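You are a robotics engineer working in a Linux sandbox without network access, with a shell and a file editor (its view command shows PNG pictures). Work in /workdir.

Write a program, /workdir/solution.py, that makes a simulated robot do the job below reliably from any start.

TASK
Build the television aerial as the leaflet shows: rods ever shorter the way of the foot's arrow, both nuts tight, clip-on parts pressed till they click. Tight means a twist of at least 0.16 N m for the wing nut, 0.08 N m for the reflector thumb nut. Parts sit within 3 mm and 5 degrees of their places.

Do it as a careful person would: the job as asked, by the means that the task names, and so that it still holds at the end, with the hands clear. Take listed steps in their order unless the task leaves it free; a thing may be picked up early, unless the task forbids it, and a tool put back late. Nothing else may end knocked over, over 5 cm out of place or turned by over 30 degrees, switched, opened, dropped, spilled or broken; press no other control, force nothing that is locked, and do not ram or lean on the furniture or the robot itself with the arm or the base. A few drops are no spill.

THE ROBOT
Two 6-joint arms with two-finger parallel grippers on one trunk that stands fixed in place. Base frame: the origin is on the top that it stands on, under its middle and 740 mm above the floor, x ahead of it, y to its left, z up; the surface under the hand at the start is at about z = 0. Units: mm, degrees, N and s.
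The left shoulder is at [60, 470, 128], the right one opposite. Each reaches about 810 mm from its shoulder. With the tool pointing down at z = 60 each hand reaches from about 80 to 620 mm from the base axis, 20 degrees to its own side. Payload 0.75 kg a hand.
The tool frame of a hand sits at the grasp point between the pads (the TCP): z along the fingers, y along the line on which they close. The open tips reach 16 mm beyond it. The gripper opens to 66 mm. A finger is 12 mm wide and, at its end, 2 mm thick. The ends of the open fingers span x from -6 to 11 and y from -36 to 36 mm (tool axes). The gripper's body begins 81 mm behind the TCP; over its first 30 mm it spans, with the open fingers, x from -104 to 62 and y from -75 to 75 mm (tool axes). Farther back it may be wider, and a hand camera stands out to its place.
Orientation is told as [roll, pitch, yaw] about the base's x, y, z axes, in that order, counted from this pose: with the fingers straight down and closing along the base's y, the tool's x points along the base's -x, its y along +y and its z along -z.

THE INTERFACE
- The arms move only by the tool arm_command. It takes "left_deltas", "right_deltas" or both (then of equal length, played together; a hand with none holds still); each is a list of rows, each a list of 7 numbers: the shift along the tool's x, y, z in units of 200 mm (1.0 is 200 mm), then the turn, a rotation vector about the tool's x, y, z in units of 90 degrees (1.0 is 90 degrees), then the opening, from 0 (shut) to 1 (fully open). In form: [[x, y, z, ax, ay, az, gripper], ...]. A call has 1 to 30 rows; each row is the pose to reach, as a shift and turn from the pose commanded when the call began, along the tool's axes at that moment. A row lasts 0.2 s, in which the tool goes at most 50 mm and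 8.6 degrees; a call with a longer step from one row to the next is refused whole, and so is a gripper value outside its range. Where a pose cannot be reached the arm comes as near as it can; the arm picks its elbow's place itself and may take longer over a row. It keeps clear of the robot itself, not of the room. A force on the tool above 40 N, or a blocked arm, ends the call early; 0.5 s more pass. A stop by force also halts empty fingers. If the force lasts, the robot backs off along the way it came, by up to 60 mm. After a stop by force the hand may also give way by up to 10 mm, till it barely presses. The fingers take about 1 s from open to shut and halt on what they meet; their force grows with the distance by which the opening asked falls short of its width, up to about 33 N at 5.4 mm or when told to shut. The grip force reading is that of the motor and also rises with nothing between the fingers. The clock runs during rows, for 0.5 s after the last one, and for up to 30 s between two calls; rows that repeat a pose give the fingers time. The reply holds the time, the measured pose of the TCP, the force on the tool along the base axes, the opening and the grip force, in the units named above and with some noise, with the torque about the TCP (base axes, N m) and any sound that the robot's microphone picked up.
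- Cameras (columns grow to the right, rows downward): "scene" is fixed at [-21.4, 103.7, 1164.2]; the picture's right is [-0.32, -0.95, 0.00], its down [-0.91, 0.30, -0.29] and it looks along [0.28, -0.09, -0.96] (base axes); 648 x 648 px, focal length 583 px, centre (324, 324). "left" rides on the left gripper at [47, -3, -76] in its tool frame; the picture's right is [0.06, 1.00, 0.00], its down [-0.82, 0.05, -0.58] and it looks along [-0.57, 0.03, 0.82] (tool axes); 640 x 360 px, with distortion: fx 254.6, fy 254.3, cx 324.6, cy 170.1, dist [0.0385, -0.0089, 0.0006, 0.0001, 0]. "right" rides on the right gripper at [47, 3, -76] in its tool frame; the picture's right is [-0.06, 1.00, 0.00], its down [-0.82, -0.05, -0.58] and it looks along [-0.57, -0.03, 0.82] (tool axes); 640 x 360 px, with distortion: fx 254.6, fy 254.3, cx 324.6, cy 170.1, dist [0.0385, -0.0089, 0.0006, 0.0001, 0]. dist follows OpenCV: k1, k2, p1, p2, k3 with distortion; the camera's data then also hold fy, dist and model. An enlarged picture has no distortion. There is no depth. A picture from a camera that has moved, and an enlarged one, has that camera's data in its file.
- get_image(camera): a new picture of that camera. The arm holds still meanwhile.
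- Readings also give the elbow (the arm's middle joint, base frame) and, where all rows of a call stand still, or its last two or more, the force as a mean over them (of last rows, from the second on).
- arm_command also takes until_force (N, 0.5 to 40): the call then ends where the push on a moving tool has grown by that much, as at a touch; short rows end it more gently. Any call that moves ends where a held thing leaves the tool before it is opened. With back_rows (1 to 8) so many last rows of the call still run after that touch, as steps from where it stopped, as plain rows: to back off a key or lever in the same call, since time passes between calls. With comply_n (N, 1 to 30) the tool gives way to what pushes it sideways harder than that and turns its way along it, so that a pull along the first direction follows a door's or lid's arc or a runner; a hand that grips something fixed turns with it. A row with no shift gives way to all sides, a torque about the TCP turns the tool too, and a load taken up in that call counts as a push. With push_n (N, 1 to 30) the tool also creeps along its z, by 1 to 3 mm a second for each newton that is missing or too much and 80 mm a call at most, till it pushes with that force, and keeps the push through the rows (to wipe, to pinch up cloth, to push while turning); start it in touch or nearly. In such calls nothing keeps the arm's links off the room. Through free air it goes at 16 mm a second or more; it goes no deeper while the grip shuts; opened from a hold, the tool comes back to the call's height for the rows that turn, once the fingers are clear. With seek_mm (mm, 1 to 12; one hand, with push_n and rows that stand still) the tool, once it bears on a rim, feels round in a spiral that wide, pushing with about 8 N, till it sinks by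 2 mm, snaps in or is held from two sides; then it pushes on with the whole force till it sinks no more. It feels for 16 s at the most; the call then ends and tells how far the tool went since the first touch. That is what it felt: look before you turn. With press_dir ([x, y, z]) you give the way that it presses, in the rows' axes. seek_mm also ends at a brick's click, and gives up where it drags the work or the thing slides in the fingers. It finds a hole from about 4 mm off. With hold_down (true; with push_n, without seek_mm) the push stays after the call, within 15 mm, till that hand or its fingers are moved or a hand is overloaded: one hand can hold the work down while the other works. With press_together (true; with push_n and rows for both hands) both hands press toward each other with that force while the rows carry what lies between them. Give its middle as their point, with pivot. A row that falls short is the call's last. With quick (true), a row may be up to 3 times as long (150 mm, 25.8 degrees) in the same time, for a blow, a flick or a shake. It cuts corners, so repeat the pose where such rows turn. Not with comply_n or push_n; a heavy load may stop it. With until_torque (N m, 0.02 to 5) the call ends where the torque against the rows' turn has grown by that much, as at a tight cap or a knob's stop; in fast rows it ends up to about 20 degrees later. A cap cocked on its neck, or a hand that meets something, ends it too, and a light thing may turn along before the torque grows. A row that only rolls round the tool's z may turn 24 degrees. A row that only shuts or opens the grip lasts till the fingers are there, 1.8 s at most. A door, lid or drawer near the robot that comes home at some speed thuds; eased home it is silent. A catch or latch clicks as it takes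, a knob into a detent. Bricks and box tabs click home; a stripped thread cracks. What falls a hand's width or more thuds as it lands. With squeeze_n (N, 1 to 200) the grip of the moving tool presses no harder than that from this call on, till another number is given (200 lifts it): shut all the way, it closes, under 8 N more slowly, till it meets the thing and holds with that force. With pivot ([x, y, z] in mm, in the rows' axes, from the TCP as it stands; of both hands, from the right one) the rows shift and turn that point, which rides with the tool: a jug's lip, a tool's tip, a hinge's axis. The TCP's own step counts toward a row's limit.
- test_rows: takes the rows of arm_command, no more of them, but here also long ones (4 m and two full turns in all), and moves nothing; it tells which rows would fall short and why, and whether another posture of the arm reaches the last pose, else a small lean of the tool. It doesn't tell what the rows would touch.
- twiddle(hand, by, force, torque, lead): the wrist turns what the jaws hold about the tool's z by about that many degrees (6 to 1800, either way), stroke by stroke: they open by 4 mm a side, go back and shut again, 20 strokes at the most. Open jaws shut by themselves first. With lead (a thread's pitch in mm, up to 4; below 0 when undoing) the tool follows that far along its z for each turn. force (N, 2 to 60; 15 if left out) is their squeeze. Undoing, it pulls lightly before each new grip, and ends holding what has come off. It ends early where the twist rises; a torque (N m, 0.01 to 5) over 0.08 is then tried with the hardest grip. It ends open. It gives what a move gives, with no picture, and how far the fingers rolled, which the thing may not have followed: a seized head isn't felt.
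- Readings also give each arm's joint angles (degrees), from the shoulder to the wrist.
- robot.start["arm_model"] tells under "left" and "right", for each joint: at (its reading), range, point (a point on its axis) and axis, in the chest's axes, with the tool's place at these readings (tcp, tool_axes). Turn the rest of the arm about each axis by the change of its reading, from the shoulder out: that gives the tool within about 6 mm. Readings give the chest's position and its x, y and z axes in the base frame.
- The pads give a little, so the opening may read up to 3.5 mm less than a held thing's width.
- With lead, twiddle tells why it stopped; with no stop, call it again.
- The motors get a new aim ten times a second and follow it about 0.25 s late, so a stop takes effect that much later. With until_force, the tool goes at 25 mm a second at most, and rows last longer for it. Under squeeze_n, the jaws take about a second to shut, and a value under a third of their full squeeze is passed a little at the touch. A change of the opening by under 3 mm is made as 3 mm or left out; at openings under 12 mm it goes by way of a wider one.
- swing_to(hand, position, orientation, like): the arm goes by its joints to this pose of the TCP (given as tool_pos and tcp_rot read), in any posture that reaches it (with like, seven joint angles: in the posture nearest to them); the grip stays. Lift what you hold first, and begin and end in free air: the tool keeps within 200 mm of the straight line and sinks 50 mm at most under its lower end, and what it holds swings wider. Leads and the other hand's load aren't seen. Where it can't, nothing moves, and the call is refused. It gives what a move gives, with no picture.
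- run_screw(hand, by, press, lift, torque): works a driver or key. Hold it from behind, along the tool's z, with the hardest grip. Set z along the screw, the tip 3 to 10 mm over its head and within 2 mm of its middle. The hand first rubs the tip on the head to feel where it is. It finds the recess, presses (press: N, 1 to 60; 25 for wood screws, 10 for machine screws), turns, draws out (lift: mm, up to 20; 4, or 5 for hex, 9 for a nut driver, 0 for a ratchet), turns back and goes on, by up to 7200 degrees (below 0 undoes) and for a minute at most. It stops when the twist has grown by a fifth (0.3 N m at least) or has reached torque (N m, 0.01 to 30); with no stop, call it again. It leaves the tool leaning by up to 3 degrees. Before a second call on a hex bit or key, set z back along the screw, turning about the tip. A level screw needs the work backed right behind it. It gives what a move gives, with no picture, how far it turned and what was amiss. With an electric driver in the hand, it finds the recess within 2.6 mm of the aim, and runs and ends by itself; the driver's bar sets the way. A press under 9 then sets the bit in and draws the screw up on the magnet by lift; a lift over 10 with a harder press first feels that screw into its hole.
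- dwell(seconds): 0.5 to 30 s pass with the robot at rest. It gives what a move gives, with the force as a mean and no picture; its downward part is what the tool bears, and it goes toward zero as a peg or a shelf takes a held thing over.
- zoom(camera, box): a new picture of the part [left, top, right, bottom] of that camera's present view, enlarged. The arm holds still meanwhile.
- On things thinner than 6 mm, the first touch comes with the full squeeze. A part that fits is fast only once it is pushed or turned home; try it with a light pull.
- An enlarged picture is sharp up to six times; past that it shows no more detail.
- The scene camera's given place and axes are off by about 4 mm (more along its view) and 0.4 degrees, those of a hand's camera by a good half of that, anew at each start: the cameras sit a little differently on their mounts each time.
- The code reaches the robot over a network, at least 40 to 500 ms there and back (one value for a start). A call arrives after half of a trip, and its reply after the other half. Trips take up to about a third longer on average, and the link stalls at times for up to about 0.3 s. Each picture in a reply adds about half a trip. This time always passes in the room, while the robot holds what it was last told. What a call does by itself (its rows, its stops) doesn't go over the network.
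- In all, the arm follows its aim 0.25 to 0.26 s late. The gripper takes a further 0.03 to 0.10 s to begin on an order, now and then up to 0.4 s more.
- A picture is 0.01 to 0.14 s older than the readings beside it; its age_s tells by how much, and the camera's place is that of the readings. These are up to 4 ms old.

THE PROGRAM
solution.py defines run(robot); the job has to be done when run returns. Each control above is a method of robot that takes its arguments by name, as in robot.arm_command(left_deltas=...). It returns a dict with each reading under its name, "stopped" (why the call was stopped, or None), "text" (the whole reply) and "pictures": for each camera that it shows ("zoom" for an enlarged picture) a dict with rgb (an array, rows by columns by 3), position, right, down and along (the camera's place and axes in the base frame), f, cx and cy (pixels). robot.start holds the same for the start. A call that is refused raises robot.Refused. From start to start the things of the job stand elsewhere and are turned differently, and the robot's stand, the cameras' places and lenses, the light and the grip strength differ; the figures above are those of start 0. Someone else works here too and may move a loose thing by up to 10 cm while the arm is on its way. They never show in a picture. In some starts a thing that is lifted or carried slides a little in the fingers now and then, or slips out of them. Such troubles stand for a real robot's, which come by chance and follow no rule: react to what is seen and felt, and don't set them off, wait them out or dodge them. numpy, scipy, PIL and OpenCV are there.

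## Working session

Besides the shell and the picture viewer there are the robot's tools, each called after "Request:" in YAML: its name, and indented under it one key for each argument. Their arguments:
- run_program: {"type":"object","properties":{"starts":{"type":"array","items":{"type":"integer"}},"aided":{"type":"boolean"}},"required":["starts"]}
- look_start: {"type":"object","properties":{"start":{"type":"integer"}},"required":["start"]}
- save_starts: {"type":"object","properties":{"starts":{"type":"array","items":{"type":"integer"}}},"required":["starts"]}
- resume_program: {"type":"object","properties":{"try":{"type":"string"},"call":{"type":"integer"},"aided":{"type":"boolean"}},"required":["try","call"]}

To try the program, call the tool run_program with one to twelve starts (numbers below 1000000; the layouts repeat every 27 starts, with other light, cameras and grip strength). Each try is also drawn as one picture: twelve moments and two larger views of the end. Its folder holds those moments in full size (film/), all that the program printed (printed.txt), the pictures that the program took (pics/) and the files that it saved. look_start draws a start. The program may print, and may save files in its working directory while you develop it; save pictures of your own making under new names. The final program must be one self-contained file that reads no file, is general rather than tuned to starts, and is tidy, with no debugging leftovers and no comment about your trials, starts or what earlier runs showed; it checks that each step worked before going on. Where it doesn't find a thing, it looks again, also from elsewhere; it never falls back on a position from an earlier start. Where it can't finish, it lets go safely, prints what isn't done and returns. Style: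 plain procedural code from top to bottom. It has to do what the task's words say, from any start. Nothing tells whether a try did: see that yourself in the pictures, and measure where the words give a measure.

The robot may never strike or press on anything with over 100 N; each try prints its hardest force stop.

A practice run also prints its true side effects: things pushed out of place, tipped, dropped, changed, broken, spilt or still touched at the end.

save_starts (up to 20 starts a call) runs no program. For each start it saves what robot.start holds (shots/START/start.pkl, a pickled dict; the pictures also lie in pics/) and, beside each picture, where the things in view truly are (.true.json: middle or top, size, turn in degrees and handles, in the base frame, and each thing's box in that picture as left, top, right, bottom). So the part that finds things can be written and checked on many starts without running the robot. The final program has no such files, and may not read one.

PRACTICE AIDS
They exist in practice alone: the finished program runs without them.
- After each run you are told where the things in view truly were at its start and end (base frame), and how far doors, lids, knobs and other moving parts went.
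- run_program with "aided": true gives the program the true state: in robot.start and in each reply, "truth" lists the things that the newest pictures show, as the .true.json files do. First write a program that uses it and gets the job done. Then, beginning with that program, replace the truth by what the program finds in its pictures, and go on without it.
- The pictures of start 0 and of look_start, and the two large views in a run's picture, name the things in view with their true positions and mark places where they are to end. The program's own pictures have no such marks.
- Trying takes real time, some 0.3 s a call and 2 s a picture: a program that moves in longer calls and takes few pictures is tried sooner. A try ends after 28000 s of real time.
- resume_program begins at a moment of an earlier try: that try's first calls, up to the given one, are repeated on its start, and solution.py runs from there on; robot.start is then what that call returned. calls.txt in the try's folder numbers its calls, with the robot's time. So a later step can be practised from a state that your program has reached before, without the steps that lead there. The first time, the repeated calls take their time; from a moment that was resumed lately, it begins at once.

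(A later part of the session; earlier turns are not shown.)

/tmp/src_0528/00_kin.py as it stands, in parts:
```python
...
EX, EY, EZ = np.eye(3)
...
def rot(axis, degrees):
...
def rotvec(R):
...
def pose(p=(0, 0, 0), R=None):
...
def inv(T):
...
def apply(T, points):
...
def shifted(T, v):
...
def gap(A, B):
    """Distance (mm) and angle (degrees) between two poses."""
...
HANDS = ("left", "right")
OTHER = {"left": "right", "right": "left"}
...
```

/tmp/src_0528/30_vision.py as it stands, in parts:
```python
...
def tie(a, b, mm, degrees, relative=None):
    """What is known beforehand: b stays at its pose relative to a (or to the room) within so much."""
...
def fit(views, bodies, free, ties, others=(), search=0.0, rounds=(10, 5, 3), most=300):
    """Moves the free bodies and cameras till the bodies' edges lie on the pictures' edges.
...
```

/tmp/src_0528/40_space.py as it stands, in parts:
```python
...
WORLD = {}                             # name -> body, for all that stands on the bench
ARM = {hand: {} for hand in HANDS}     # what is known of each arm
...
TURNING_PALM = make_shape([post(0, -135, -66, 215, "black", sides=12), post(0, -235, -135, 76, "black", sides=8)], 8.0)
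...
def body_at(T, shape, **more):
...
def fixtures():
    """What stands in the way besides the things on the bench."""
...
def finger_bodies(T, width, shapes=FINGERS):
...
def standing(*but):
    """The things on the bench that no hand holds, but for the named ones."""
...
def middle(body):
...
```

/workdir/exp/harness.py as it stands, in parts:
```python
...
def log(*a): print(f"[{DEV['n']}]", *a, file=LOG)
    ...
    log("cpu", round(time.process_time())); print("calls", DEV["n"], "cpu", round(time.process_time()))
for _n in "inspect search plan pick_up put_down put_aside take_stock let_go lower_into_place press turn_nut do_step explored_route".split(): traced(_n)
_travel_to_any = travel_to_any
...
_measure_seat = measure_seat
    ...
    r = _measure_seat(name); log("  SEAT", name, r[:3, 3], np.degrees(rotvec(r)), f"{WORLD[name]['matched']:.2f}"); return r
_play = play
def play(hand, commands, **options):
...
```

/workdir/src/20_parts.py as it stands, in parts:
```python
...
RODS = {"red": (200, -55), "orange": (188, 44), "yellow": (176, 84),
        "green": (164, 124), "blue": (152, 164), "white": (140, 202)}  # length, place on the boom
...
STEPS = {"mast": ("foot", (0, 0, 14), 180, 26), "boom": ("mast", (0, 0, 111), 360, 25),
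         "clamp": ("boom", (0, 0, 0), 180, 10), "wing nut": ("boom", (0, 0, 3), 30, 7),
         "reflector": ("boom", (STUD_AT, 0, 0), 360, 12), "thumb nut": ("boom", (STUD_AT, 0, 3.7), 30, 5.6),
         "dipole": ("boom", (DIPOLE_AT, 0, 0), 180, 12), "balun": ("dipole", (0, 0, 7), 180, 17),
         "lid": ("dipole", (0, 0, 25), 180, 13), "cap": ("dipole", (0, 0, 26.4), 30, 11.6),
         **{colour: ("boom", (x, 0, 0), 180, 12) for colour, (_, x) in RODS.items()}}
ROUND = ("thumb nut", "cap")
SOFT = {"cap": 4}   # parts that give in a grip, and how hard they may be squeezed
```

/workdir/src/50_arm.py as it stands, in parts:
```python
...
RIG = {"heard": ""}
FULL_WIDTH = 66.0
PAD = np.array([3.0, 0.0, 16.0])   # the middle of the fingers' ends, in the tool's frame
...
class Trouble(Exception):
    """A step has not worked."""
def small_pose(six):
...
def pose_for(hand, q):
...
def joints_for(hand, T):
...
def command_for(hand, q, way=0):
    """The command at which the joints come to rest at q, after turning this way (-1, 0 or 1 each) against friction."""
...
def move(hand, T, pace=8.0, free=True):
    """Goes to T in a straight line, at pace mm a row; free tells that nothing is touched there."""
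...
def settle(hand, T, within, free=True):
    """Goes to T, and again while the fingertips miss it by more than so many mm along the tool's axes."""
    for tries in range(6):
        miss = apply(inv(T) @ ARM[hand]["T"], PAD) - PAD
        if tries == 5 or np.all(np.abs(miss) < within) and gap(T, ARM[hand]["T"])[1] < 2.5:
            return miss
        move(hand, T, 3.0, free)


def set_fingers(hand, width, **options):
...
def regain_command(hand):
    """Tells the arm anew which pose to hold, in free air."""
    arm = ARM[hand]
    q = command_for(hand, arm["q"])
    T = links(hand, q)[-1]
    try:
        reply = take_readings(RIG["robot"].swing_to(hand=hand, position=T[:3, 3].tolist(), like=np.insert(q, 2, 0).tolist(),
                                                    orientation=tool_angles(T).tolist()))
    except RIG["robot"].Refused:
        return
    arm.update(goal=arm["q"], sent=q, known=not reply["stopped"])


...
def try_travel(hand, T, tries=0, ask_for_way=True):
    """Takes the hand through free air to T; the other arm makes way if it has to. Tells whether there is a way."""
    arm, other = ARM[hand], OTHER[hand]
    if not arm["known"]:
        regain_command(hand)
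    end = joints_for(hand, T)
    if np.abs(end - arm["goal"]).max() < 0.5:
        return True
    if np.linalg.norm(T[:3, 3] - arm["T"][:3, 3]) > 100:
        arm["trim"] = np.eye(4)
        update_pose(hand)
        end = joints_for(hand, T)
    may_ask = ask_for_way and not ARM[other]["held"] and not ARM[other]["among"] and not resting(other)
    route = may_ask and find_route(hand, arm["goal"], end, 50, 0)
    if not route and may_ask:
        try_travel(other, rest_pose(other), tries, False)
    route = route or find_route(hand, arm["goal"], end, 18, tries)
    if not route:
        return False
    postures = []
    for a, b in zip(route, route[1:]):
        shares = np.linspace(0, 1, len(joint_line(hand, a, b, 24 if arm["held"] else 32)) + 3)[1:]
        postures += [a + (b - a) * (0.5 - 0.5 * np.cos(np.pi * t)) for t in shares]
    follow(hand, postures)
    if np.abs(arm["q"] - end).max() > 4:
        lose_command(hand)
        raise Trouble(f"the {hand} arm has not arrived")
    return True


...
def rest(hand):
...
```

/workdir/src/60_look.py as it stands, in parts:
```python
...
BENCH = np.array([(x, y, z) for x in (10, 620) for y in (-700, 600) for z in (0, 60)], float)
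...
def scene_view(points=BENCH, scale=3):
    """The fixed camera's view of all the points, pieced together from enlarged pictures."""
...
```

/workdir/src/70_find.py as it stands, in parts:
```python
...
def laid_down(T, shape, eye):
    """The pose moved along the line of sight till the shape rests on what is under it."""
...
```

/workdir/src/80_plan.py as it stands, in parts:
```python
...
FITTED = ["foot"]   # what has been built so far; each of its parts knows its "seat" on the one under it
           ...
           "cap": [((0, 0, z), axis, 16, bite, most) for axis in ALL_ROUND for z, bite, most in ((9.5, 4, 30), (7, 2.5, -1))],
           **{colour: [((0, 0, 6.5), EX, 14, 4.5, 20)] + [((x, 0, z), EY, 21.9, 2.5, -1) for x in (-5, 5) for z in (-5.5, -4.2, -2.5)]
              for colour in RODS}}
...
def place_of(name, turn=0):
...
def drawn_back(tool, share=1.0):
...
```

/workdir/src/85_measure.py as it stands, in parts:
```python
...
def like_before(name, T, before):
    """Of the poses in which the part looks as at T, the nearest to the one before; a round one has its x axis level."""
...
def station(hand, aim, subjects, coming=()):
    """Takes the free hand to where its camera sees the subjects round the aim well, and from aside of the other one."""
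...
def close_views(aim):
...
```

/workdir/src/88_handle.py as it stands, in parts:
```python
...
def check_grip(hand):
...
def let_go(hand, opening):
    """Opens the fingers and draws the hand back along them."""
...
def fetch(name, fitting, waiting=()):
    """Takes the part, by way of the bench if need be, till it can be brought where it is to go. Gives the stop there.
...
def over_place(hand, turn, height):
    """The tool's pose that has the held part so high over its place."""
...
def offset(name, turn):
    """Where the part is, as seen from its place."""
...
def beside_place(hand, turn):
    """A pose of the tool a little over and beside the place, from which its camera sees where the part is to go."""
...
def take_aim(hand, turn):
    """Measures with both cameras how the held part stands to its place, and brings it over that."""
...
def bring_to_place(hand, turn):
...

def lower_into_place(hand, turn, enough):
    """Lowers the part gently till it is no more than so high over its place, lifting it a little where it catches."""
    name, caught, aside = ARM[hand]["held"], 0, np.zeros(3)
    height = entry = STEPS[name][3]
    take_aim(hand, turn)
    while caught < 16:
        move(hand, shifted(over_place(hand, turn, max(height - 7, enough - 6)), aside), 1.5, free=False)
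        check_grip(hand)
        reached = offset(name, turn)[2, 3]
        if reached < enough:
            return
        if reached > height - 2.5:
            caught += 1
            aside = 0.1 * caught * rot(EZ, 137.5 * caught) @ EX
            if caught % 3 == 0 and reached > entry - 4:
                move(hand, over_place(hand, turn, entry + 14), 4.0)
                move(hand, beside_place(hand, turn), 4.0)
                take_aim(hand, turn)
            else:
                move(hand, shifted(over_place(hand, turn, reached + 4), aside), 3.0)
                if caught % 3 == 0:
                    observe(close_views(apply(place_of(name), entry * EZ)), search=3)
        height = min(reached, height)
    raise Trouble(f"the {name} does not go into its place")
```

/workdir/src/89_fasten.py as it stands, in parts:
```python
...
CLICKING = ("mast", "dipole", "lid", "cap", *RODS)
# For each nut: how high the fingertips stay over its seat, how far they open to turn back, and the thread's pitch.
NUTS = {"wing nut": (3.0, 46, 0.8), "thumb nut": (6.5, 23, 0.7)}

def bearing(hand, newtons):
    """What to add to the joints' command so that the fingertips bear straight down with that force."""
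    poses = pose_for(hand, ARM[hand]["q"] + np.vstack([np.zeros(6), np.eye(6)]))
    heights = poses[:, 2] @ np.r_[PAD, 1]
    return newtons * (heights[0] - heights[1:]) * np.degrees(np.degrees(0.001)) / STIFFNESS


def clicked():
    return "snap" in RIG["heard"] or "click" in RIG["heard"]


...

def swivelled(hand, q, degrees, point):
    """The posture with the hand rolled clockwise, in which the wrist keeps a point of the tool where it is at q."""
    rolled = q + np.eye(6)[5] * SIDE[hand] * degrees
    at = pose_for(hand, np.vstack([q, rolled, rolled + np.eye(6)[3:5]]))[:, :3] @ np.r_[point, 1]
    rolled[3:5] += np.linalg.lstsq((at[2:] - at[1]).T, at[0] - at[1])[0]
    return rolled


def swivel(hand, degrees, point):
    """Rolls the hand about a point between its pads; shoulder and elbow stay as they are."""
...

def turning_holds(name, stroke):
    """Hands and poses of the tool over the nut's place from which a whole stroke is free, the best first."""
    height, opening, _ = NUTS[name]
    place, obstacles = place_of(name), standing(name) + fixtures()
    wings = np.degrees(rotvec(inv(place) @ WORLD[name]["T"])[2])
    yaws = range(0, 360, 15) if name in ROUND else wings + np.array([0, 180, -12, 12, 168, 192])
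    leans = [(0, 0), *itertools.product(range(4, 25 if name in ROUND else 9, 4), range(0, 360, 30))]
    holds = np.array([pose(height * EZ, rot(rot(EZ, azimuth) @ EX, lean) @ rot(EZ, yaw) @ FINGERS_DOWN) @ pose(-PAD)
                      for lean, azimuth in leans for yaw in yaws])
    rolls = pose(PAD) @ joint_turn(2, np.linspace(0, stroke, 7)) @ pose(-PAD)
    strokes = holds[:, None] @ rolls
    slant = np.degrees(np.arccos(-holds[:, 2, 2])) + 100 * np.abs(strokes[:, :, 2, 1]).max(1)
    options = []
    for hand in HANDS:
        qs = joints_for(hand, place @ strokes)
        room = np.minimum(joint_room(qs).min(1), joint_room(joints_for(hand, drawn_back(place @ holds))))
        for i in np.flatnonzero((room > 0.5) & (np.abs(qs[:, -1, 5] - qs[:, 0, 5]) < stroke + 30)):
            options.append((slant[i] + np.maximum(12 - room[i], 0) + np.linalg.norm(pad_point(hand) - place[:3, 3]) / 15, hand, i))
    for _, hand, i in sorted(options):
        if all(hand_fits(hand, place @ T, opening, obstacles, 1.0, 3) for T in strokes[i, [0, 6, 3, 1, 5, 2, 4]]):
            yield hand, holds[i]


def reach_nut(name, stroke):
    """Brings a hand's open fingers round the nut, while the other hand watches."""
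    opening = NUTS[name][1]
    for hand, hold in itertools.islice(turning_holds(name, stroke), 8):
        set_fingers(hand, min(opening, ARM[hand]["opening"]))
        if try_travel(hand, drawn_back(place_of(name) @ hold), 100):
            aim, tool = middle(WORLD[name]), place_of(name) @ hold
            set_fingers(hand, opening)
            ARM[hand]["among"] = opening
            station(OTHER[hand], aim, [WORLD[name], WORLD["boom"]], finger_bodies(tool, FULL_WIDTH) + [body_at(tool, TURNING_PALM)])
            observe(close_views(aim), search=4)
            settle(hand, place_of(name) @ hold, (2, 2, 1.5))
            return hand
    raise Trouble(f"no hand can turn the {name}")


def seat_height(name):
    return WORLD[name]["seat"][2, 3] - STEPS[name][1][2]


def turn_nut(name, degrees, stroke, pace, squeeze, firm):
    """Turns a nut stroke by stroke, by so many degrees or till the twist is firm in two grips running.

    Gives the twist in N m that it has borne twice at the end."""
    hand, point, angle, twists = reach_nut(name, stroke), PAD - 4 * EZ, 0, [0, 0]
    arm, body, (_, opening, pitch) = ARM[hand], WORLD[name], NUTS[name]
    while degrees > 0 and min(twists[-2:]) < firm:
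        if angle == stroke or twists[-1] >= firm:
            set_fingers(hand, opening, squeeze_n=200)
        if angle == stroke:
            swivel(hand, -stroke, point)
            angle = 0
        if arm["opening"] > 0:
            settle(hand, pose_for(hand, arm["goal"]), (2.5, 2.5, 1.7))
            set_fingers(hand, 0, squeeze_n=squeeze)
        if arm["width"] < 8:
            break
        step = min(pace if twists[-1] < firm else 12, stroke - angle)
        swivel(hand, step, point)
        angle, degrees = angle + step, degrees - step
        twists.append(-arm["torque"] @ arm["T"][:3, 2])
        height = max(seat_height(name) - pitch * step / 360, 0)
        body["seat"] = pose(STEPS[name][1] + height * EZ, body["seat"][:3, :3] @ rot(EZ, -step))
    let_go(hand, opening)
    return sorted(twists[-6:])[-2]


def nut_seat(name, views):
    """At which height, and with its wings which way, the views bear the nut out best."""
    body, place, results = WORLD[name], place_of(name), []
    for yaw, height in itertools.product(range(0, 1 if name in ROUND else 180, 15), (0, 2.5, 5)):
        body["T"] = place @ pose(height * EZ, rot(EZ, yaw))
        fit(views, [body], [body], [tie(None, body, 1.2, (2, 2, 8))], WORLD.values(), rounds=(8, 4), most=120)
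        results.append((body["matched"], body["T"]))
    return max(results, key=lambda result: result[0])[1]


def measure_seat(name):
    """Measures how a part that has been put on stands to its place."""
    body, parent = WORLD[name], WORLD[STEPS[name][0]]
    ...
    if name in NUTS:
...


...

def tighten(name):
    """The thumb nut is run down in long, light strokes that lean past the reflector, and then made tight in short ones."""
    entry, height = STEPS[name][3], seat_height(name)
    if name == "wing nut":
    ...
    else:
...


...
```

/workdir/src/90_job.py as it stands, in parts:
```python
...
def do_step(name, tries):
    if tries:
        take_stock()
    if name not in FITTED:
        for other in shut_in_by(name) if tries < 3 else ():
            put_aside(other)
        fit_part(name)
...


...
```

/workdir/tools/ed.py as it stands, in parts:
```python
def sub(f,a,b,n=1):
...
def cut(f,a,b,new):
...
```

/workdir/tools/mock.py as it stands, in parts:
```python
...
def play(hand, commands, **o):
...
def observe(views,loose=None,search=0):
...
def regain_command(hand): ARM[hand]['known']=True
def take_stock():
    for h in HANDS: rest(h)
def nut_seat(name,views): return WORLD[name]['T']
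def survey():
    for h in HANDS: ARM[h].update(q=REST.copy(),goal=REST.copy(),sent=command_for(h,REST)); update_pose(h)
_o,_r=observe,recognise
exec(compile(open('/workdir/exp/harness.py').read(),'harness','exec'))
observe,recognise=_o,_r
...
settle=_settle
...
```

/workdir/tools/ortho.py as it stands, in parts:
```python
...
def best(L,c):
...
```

```bash
cd /workdir; cp -r src /tmp/src_0730; python - <<'E'
import sys; sys.path.insert(0,'tools')
from ed import *
# ---- arm
sub('src/50_arm.py','''            return miss
        move(hand, T, 3.0, free)''','''            return miss
        if tries == 2:
            regain_command(hand)
        move(hand, T, 3.0, free)''')
sub('src/50_arm.py','''    """Tells the arm anew which pose to hold, in free air."""''','''    """Tells the arm anew which pose to hold, since commands that build on each other drift."""''')
sub('src/50_arm.py','''    if not arm["known"]:
        regain_command(hand)
    end = joints_for(hand, T)
    if np.abs(end - arm["goal"]).max() < 0.5:
        return True
''','''    end = joints_for(hand, T)
    if arm["known"] and np.abs(end - arm["goal"]).max() < 0.5:
        return True
''')
sub('src/50_arm.py','''    if not route:
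        return False
    postures = []
''','''    if not route:
        return False
    regain_command(hand)
    postures = []
''')
# ---- parts
sub('src/20_parts.py','''"lid": ("dipole", (0, 0, 25), 180, 13), "cap": ("dipole", (0, 0, 26.4), 30, 11.6)''','''"lid": ("dipole", (0, 0, 25), 180, 13), "cap": ("dipole", (0, 0, 27), 30, 11)''')
sub('src/80_plan.py','''[((0, 0, 6.5), EX, 14, 4.5, 20)]''','''[((0, 0, 8), EX, 14, 4, 20)]''')
# ---- lowering
cut('src/88_handle.py','def lower_into_place',None,'''def lower_into_place(hand, turn, enough):
    """Lowers the part gently till it is no more than so high over its place, lifting it a little where it catches."""
    name, caught, aside = ARM[hand]["held"], 0, np.zeros(3)
    height = entry = STEPS[name][3]
    take_aim(hand, turn)
    while caught < 16:
        move(hand, shifted(over_place(hand, turn, max(height - 7, enough - 6)), aside), 1.5, free=False)
        check_grip(hand)
        if not enough <= offset(name, turn)[2, 3] <= height - 2.5:
            observe(close_views(apply(place_of(name), entry * EZ)), search=3)
        reached = offset(name, turn)[2, 3]
        if reached < enough:
            return
        if reached > height - 2.5:
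            caught += 1
            aside = 0.1 * caught * rot(EZ, 137.5 * caught) @ EX
            if caught % 4 == 0 and reached > entry - 4:
                move(hand, over_place(hand, turn, entry + 14), 4.0)
                move(hand, beside_place(hand, turn), 4.0)
                take_aim(hand, turn)
            else:
                move(hand, shifted(over_place(hand, turn, reached + 4), aside), 3.0)
        height = min(reached, height)
    raise Trouble(f"the {name} does not go into its place")
''')
# ---- fastening
f='src/89_fasten.py'
cut(f,'# For each nut:','def bearing','''NUTS = {"wing nut": 0.8, "thumb nut": 0.7}   # the pitch of each one's thread
# For turning a nut or pushing on a part: how high over its place the fingertips start, and how far apart they are.
TOUCHES = {"wing nut": (3.5, 46), "thumb nut": (6.5, 23), "mast": (101, 24), "boom": (4, 56), "dipole": (12, 4),
           "lid": (8, 26), "cap": (23, 4), **{colour: (18, 4) for colour in RODS}}


''')
cut(f,'def clicked','def swivelled','''def clicks_due(name):
    """How many clicks are still to come in this step: its part's own, and one for each part that has popped off."""
    return (name in CLICKING) + RIG["heard"].count("pop") - RIG["heard"].count("snap")


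def press(hand, name):
    """Bears down ever harder till there is a click, and eases off to a light touch, lest the part be pulled off again."""
    arm, due = ARM[hand], clicks_due(name)
    touching = command_for(hand, arm["q"], np.tanh(30 * bearing(hand, 1)))
    for newtons in range(6, 31, 4):
        if clicks_due(name) >= due > 0:
            play(hand, [touching + bearing(hand, newtons + rise) for rise in (-2, 0, 0)])
    arm["goal"] = arm["q"]
    play(hand, list(np.linspace(arm["sent"], touching, 4)[1:]))


''')
cut(f,'def turning_holds','    holds = np.array([pose(height','''def touching_poses(name, stroke):
    """Hands and poses of the tool over a fitted part's place from which it can roll through the stroke, the best first."""
    height, opening = TOUCHES[name]
    place, obstacles, any_way = place_of(name), standing(name) + fixtures(), name in ROUND or opening < 10
    wings = np.degrees(rotvec(inv(place) @ WORLD[name]["T"])[2]) if name in NUTS else 90
    yaws = range(0, 360, 15) if any_way else wings + np.array([0, 180, -12, 12, 168, 192])
    leans = [(0, 0), *itertools.product(range(4, 25 if any_way else 9, 4), range(0, 360, 30))]
''')
cut(f,'def reach_nut','def seat_height','''def reach_part(name, stroke):
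    """Brings a hand's fingertips round a nut or over a part, while the other hand watches. Gives that hand, or None."""
    height, opening = TOUCHES[name]
    for hand, hold in itertools.islice(touching_poses(name, stroke), 8):
        set_fingers(hand, min(max(opening, 23), ARM[hand]["opening"]))
        if try_travel(hand, drawn_back(place_of(name) @ hold), 100):
            aim, tool = apply(place_of(name), height * EZ), place_of(name) @ hold
            set_fingers(hand, max(opening, 23))
            ARM[hand]["among"] = opening
            coming = finger_bodies(tool, FULL_WIDTH) + [body_at(tool, TURNING_PALM)]
            station(OTHER[hand], aim, [WORLD[name], WORLD[STEPS[name][0]]], coming)
            observe(close_views(aim), search=4)
            set_fingers(hand, opening)
            settle(hand, place_of(name) @ hold, (2, 2, 1.5) if name in NUTS else (1.3, 1.3, 3))
            return hand
    return None


''')
cut(f,'def turn_nut','def nut_seat','''def turn_nut(name, degrees, stroke, pace, squeeze, firm):
    """Turns a nut stroke by stroke, by so many degrees or till the twist is firm in two grips running.

    Gives the twist in N m that it has borne twice at the end."""
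    hand, point, angle, twists = reach_part(name, stroke), PAD - 4 * EZ, 0, [0, 0]
    if hand is None:
        raise Trouble(f"no hand can turn the {name}")
    arm, body, opening = ARM[hand], WORLD[name], TOUCHES[name][1]
    while degrees > 0 and min(twists[-2:]) < firm:
        if angle == stroke or twists[-1] >= firm:
            set_fingers(hand, opening, squeeze_n=200)
        if angle == stroke:
            swivel(hand, -stroke, point)
            angle = 0
        if arm["opening"] > 0:
            if np.abs(settle(hand, pose_for(hand, arm["goal"]), (2.5, 2.5, 1.7))).max() > 2.8:
                break
            set_fingers(hand, 0, squeeze_n=squeeze)
        if not 8 < arm["width"] < 19:
            break
        step = min(pace if twists[-1] < firm else 12, stroke - angle)
        swivel(hand, step, point)
        angle, degrees = angle + step, degrees - step
        twists.append(-arm["torque"] @ arm["T"][:3, 2])
        height = max(seat_height(name) - NUTS[name] * step / 360, 0)
        body["seat"] = pose(STEPS[name][1] + height * EZ, body["seat"][:3, :3] @ rot(EZ, -step))
    let_go(hand, opening)
    return sorted(twists[-6:])[-2]


''')
cut(f,'def nut_seat',None,'''def best_start(name, views, starts, mm, degrees):
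    """Fits a part that is on the aerial from each of these poses on, and gives the one that the views bear out best."""
    body, results = WORLD[name], []
    for body["T"] in starts:
        fit(views, [body], [body], [tie(None, body, mm, degrees)], WORLD.values(), rounds=(10, 6, 4), most=120)
        results.append((body["matched"] * min(body["seen"] / 60, 1), body["T"]))
    return max(results, key=lambda result: result[0])[1]


def measure_seat(name, astray):
    """Measures how a part that has been put on stands to its place; one that may be astray is sought further round it."""
    body, parent = WORLD[name], WORLD[STEPS[name][0]]
    views = close_views(apply(place_of(name), STEPS[name][3] * EZ))
    body["T"] = parent["T"] @ body["seat"]
    observe(views, name, search=4)
    seated, yaws = parent["T"] @ pose(STEPS[name][1], body["seat"][:3, :3]), range(0, 180, 15) if name == "wing nut" else [0]
    starts = [seated @ pose(height * EZ, rot(EZ, yaw)) for yaw in yaws for height in (0, 2.5, 5)]
    body["T"] = best_start(name, views, starts, 1.2, (2, 2, 8))
    if astray and body["matched"] < 0.7:
        dice, tilt = np.random.default_rng(0), min(12, 400 / body["shape"]["radius"])
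        starts = [body["T"]] + [seated @ pose(dice.uniform(0, STEPS[name][3] + 2) * EZ) @ small_pose(
            dice.normal(size=6) * [3, 3, 0, tilt, tilt, 60 if name == "wing nut" else tilt]) for _ in range(60)]
        body["T"] = best_start(name, views, starts, 6, 15)
    body["seat"] = inv(parent["T"]) @ body["T"]
    observe(views, name)
    body["seat"] = inv(parent["T"]) @ body["T"]
    return inv(place_of(name)) @ like_before(name, body["T"], place_of(name))


def check_seat(name, highest):
    """Gives how high a part sits over its place. If that is too high, or it is askew or gone, it counts as loose again."""
    body, seat = WORLD[name], WORLD[name]["seat"]
    for second_look in (False, True):
        if second_look:
            body["seat"] = seat
            take_stock()
            for hand in HANDS:
                station(hand, apply(place_of(name), STEPS[name][3] * EZ), [body, WORLD[STEPS[name][0]]])
        error = measure_seat(name, second_look)
        askew = np.degrees(np.linalg.norm(rotvec(error)[:2 if STEPS[name][2] < 180 else 3]))
        if body["matched"] > 0.55 and np.hypot(*error[:2, 3]) < 2.4 and error[2, 3] < highest and askew < 4 + 50 / body["shape"]["radius"]:
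            return error[2, 3]
    FITTED.remove(name)
    if body["matched"] <= 0.55:
        WORLD[name] = body_at(laid_down(body["T"], body["shape"], middle(body) + EZ), body["shape"])
    raise Trouble(f"the {name} does not sit in its place")


def tighten(name):
    """The thumb nut is run down in long, light strokes that lean past the reflector, and then made tight in short ones."""
    entry, height = STEPS[name][3], seat_height(name)
    if name == "wing nut":
        tight = turn_nut(name, 3600, 180, 45, 200, 0.36) > 0.3
    else:
        if height > 0.7:
            turn_nut(name, 360 * (height + 0.3) / NUTS[name], 80, 80, 12, np.inf)
            height = check_seat(name, entry + 1)
        tight = height < 1.0 and turn_nut(name, 600, 24, 12, 200, 0.2) > 0.14
    if check_seat(name, entry + 1) > 1.0 or not tight:
        raise Trouble(f"the {name} is not tight")


def press_home(name):
    """While a click is due, pushes from above on the step's part, and then on those that may have popped off."""
    for part in [name, name] + FITTED[-2::-1] * ("pop" in RIG["heard"]):
        if clicks_due(name) > 0 and part in TOUCHES and part not in NUTS and (hand := reach_part(part, 0)):
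            move(hand, shifted(pose_for(hand, ARM[hand]["goal"]), -8 * EZ), 1.5, free=False)
            press(hand, name)
            let_go(hand, TOUCHES[part][1])
            set_fingers(hand, max(TOUCHES[part][1], 23))
    if name in CLICKING and RIG["heard"].rfind("snap") <= RIG["heard"].rfind("pop"):
        FITTED.remove(name)
        raise Trouble(f"the {name} does not click")


def fit_part(name):
    stop = fetch(name, True)
    hand, entry = stop["hold"]["hand"], STEPS[name][3]
    turn = round(np.degrees(rotvec(inv(place_of(name)) @ stop["T"])[2]) / 30) * 30
    bring_to_place(hand, turn)
    lower_into_place(hand, turn, entry - 0.75 if name in NUTS else 4.0)
    if name in CLICKING and name not in SOFT:
        press(hand, name)
    height = offset(name, turn)[2, 3] if name in NUTS else 0
    FITTED.append(name)
    WORLD[name].update(seat=pose(STEPS[name][1] + height * EZ, rot(EZ, turn if name in ("boom", "wing nut") else 0)), group="aerial")
    let_go(hand, stop["opening"])
    check_seat(name, entry + 1 if name in NUTS else 4.0 if name in CLICKING else 2.0)
''')
sub('src/90_job.py','''    if tries:
        take_stock()
''','''    if tries:
        take_stock()
    else:
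        RIG["heard"] = ""
''')
sub('src/90_job.py','''        tighten(name)
''','''        tighten(name)
    press_home(name)
''')
# ---- the aerial may have been pushed
sub('src/85_measure.py','''def take_stock():
    """Checks with the fixed camera that the loose parts lie as they are thought to, and looks for those that do not."""
    for hand in HANDS:
        rest(hand)
    view, doubtful = dict(scene_view(), area=(BENCH.min(0), BENCH.max(0))), {}
''','''def follow_aerial(view):
    """Finds what has been built again, as one rigid thing that may have been pushed along the bench."""
    parts, foot, results = [WORLD[name] for name in FITTED], WORLD["foot"], []
    for yaw, search in ((0, 0), *itertools.product((0, -5, 5, -10, 10), (30,))):
        foot["T"] = (results[0][1][0] if results else foot["T"]) @ pose(R=rot(EZ, yaw))
        for name in FITTED[1:]:
            WORLD[name]["T"] = WORLD[STEPS[name][0]]["T"] @ WORLD[name]["seat"]
        ties = [tie(None, foot, (30, 30, 0.02), (0.02, 0.02, 8))] + [tie(foot, part, 0.05, 0.05) for part in parts[1:]]
        fit([view], parts, parts if search else [], ties, WORLD.values(), search, rounds=(9, 6, 3) if search else (3,))
        share = sum(part["matched"] * part["seen"] for part in parts) / (1 + sum(part["seen"] for part in parts))
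        results.append((share - 0.1 * bool(search), [part["T"] for part in parts]))
    for part, part["T"] in zip(parts, max(results, key=lambda result: result[0])[1]):
        pass


def take_stock():
    """Checks with the fixed camera that all things lie as they are thought to, and looks for those that do not."""
    for hand in HANDS:
        rest(hand)
    view, doubtful = dict(scene_view(), area=(BENCH.min(0), BENCH.max(0))), {}
    follow_aerial(view)
''')
sub('src/85_measure.py','''    for part, part["T"] in zip(parts, max(results, key=lambda result: result[0])[1]):
        pass
''','''    for part, T in zip(parts, max(results, key=lambda result: result[0])[1]):
        part["T"] = T
''')
sub('src/85_measure.py','''    for yaw, search in ((0, 0), *itertools.product((0, -5, 5, -10, 10), (30,))):
        foot["T"] = (results[0][1][0] if results else foot["T"]) @ pose(R=rot(EZ, yaw))
''','''    before = foot["T"]
    for yaw, search in ((0, 0), (0, 30), (-5, 30), (5, 30), (-10, 30), (10, 30)):
        foot["T"] = before @ pose(R=rot(EZ, yaw))
''')
sub(f,'''    for body["T"] in starts:
        fit(''','''    for start in starts:
        body["T"] = start
        fit(''')
# ---- harness
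sub('exp/harness.py','''def measure_seat(name):
    r = _measure_seat(name); log("  SEAT", name,''','''def measure_seat(name, astray):
    r = _measure_seat(name, astray); log("  SEAT", name, astray,''')
sub('exp/harness.py','press turn_nut do_step','press turn_nut reach_part do_step')
sub('exp/harness.py','''_play = play''','''_follow_aerial = follow_aerial
def follow_aerial(view):
    T = WORLD["foot"]["T"]; _follow_aerial(view); log("  AERIAL moved", np.round(gap(T, WORLD["foot"]["T"]), 1), f"{WORLD['foot']['matched']:.2f}")
_play = play''')
E
echo 'DEV["most"] = 8' > exp/x1.py; cat tools/mock.py | head -120; cat tools/mk.sh
```

```text
"""mock.py N[:seed] ...: kinematic run of the whole job on a surveyed world (seed: scatter some parts)"""
import sys, os, glob, json, pickle, time
os.environ["OMP_NUM_THREADS"]="1"
DIMS=json.load(open('/workdir/dims.json'))
def P(n,v): return DIMS.get(n,v)
os.makedirs('/tmp/mock',exist_ok=True); os.chdir('/tmp/mock')
for f in sorted(glob.glob('/workdir/src/*.py')): exec(compile(open(f).read(),f,'exec'))
class Fake:
    Refused=KeyError
    def __init__(s): s.start=pickle.load(open('/workdir/shots/1/start.pkl','rb'))
HITS={}
def play(hand, commands, **o):
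    a=ARM[hand]; who=sys._getframe(2).f_code.co_name; DEV['n']+=1+len(commands)//30
    if who in('follow','swivel'):
        qs=sys._getframe(2).f_locals['postures']; path=[a['q']]
        for q in qs: path+=list(joint_line(hand,path[-1],q,12))
        top=[f.name for f in __import__('traceback').extract_stack()]
        for q in path[1::1 if who=='follow' else 3]:
            mine=arm_at(hand,q); things={n:b for n,b in WORLD.items() if n!=a['held']}
            things.update({f'fix{i}':b for i,b in enumerate(fixtures()) if b['shape'] is not ARM_BASE}); things.update({f'other{i}':b for i,b in enumerate(others_arm(hand))})
            close=a['among'] and ('turn_nut' in top or 'lower_into_place' in top or 'put_down' in top or 'pick_up' in top)
            if clearance(mine[:5] if close else mine,list(things.values()),0)<-1.5:
                for n,b in things.items():
                    c=clearance(mine[:5] if close else mine,[b],0)
                    if c<-1.7 and not('turn_nut' in top and 'nut' in n):
                        k=(hand,a['held'],n,[t for t in top if t in('pick_up','put_down','let_go','station','face','turn_nut','lower_into_place','bring_to_place','rest')][-1:][0]); HITS[k]=min(HITS.get(k,0),round(float(c),1))
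        a['q']=a['goal']
    a['sent']=commands[-1]
    a['width']=a['opening'] or (14 if 'turn_nut' in [f.name for f in __import__('traceback').extract_stack()] else a['hold']['width']-1.5)
    update_pose(hand)
    if who=='press': RIG['heard']='snap'
    if who=='swivel': a['torque']=-a['T'][:3,2]*(0.5 if seat_height(FITTED[-1])<0.01 and a['opening']==0 else 0)
def observe(views,loose=None,search=0):
    for b in WORLD.values(): b.update(matched=1,seen=0)
def hand_view(camera,aim=None,size=None): DEV['n']+=1; return dict(camera=camera)
def recognise(views,name,spots,known,reach=10,also=()): return dict(score=1,T=also[0])
def best_twin(views,body,known): return body['T']
def guard_allows(hand,T,back): return clearance(finger_bodies(T,30)+[body_at(T,PALM)],robot_stands(),15)>=15
def regain_command(hand): ARM[hand]['known']=True
def take_stock():
    for h in HANDS: rest(h)
def nut_seat(name,views): return WORLD[name]['T']
def survey():
    for h in HANDS: ARM[h].update(q=REST.copy(),goal=REST.copy(),sent=command_for(h,REST)); update_pose(h)
_o,_r=observe,recognise
exec(compile(open('/workdir/exp/harness.py').read(),'harness','exec'))
observe,recognise=_o,_r
def checkpoint(l): pass
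def offset(name,turn): return _offset(name,turn)
settle=_settle
def scatter(seed):
    dice=np.random.default_rng(seed); by=WORLD['board']['T'][1,3]
    for name in dice.choice(list(STEPS),4,replace=False):
        rests=[r for r,_ in LOOKS[name][2]]; 
        for _ in range(300):
            R=rot(EZ,dice.uniform(0,360))@(rests[0] if dice.random()<.6 or name=='reflector' else rests[dice.integers(len(rests))])
            at=np.array([dice.uniform(130,490),dice.uniform(-480,480)+by-30,0]) if dice.random()<.5 else middle(WORLD[name])+dice.uniform(-100,100,3)*[1,1,0]
            T=pose(at-R@SHAPES[name]['centre'],R); T[2,3]+=support_height(at[None])[0]-lowest(body_at(T,SHAPES[name]))
            if clearance([body_at(shifted(T,.8*EZ),SHAPES[name])],standing(name)+fixtures(),1)>0 and clearance([body_at(T,SHAPES[name])],standing(name,'board','tray')+fixtures(),3)>2.9 and at[0]<505:
                WORLD[name]['T']=T; log('scattered',name,middle(WORLD[name]),R[2]); break
def load_world(n):
    WORLD.clear(); FITTED[:]=['foot']; HITS.clear(); connect(Fake())
    for v in SHUNNED.values(): v.clear()
    cks=sorted(f for f in glob.glob('/workdir/runs/0*/ck_survey.pkl') if int(f.split('start')[1].split('/')[0])%27==n and int(f.split('/')[-2][:3])>=22)
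    if cks:
        d=pickle.load(open(cks[-1],'rb')); W={k:v['T'] for k,v in d['world'].items()}; A={h:{k:d['arm'][h][k] for k in('model','mount')} for h in HANDS}
    else: W,A,_,_=pickle.load(open(f'/workdir/worlds/world{n}.pkl','rb'))
    for k,T in W.items(): WORLD[k]=body_at(T,SHAPES[k])
    for h in HANDS: ARM[h].update(A[h])
    for k in STEPS:
        if k in WORLD and k in ('cap','thumb nut','wing nut','clamp','lid','balun'): WORLD[k]['T']=laid_down(WORLD[k]['T'],SHAPES[k],middle(WORLD[k])+EZ)
if __name__=='__main__':
  for arg in sys.argv[1:]:
    n,*seed=map(int,arg.split(':')); LOG=open(f'log{arg}.txt','w',buffering=1); DEV.clear(); DEV.update(n=0,most=3); t=time.time()
    print('---',arg,flush=True); load_world(n)
    if seed and seed[0]: scatter(seed[0])
    elif seed: WORLD['boom']['T']=WORLD['boom']['T']@pose(-7.5*EZ,rot(EX,180))@pose(7.5*EZ)
    try:
        survey(); WORLD['foot']['group']='aerial'; build()
        for h in HANDS: rest(h)
    except KeyboardInterrupt: print('given up after',FITTED[-1])
    text=open(f'log{arg}.txt').read()
    print(f"calls {DEV['n']} cpu {time.time()-t:.0f} picks {text.count('> pick_up')} aside {[l.split()[3] for l in text.splitlines() if '> put_aside' in l]} nowhere {[l.split()[2] for l in text.splitlines() if 'NOWHERE' in l]} explored {text.count('< explored_route [')} hits {HITS}",flush=True)
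#!/bin/bash
# mk.sh args...: mock runs on two cores
cd /workdir; rm -f /tmp/mock/out_*; printf '%s\n' "$@" | xargs -P 2 -I{} sh -c 'python tools/mock.py {} > /tmp/mock/out_{} 2>&1'; for a in "$@"; do cut -c1-330 /tmp/mock/out_$a; done
```

```bash
cd /workdir; ls; wc -l src/*; cat exp/x1.py; cat resume.txt; cat tools/mk.sh
```

```text
cal005.pkl
dims.json
exp
pics
resume.txt
runs
shots
solution.py
src
start0
tools
worlds
   125 src/00_kin.py
    98 src/10_solids.py
   159 src/20_parts.py
   223 src/30_vision.py
    93 src/40_space.py
   331 src/50_arm.py
   102 src/60_look.py
   323 src/70_find.py
   149 src/75_survey.py
   267 src/80_plan.py
   199 src/85_measure.py
   193 src/88_handle.py
   214 src/89_fasten.py
    77 src/90_job.py
  2553 total
DEV["most"] = 8
/workdir/runs/034_start0/ck_lid.pkl
#!/bin/bash
# mk.sh args...: mock runs on two cores
cd /workdir; rm -f /tmp/mock/out_*; printf '%s\n' "$@" | xargs -P 2 -I{} sh -c 'python tools/mock.py {} > /tmp/mock/out_{} 2>&1'; for a in "$@"; do cut -c1-330 /tmp/mock/out_$a; done
```

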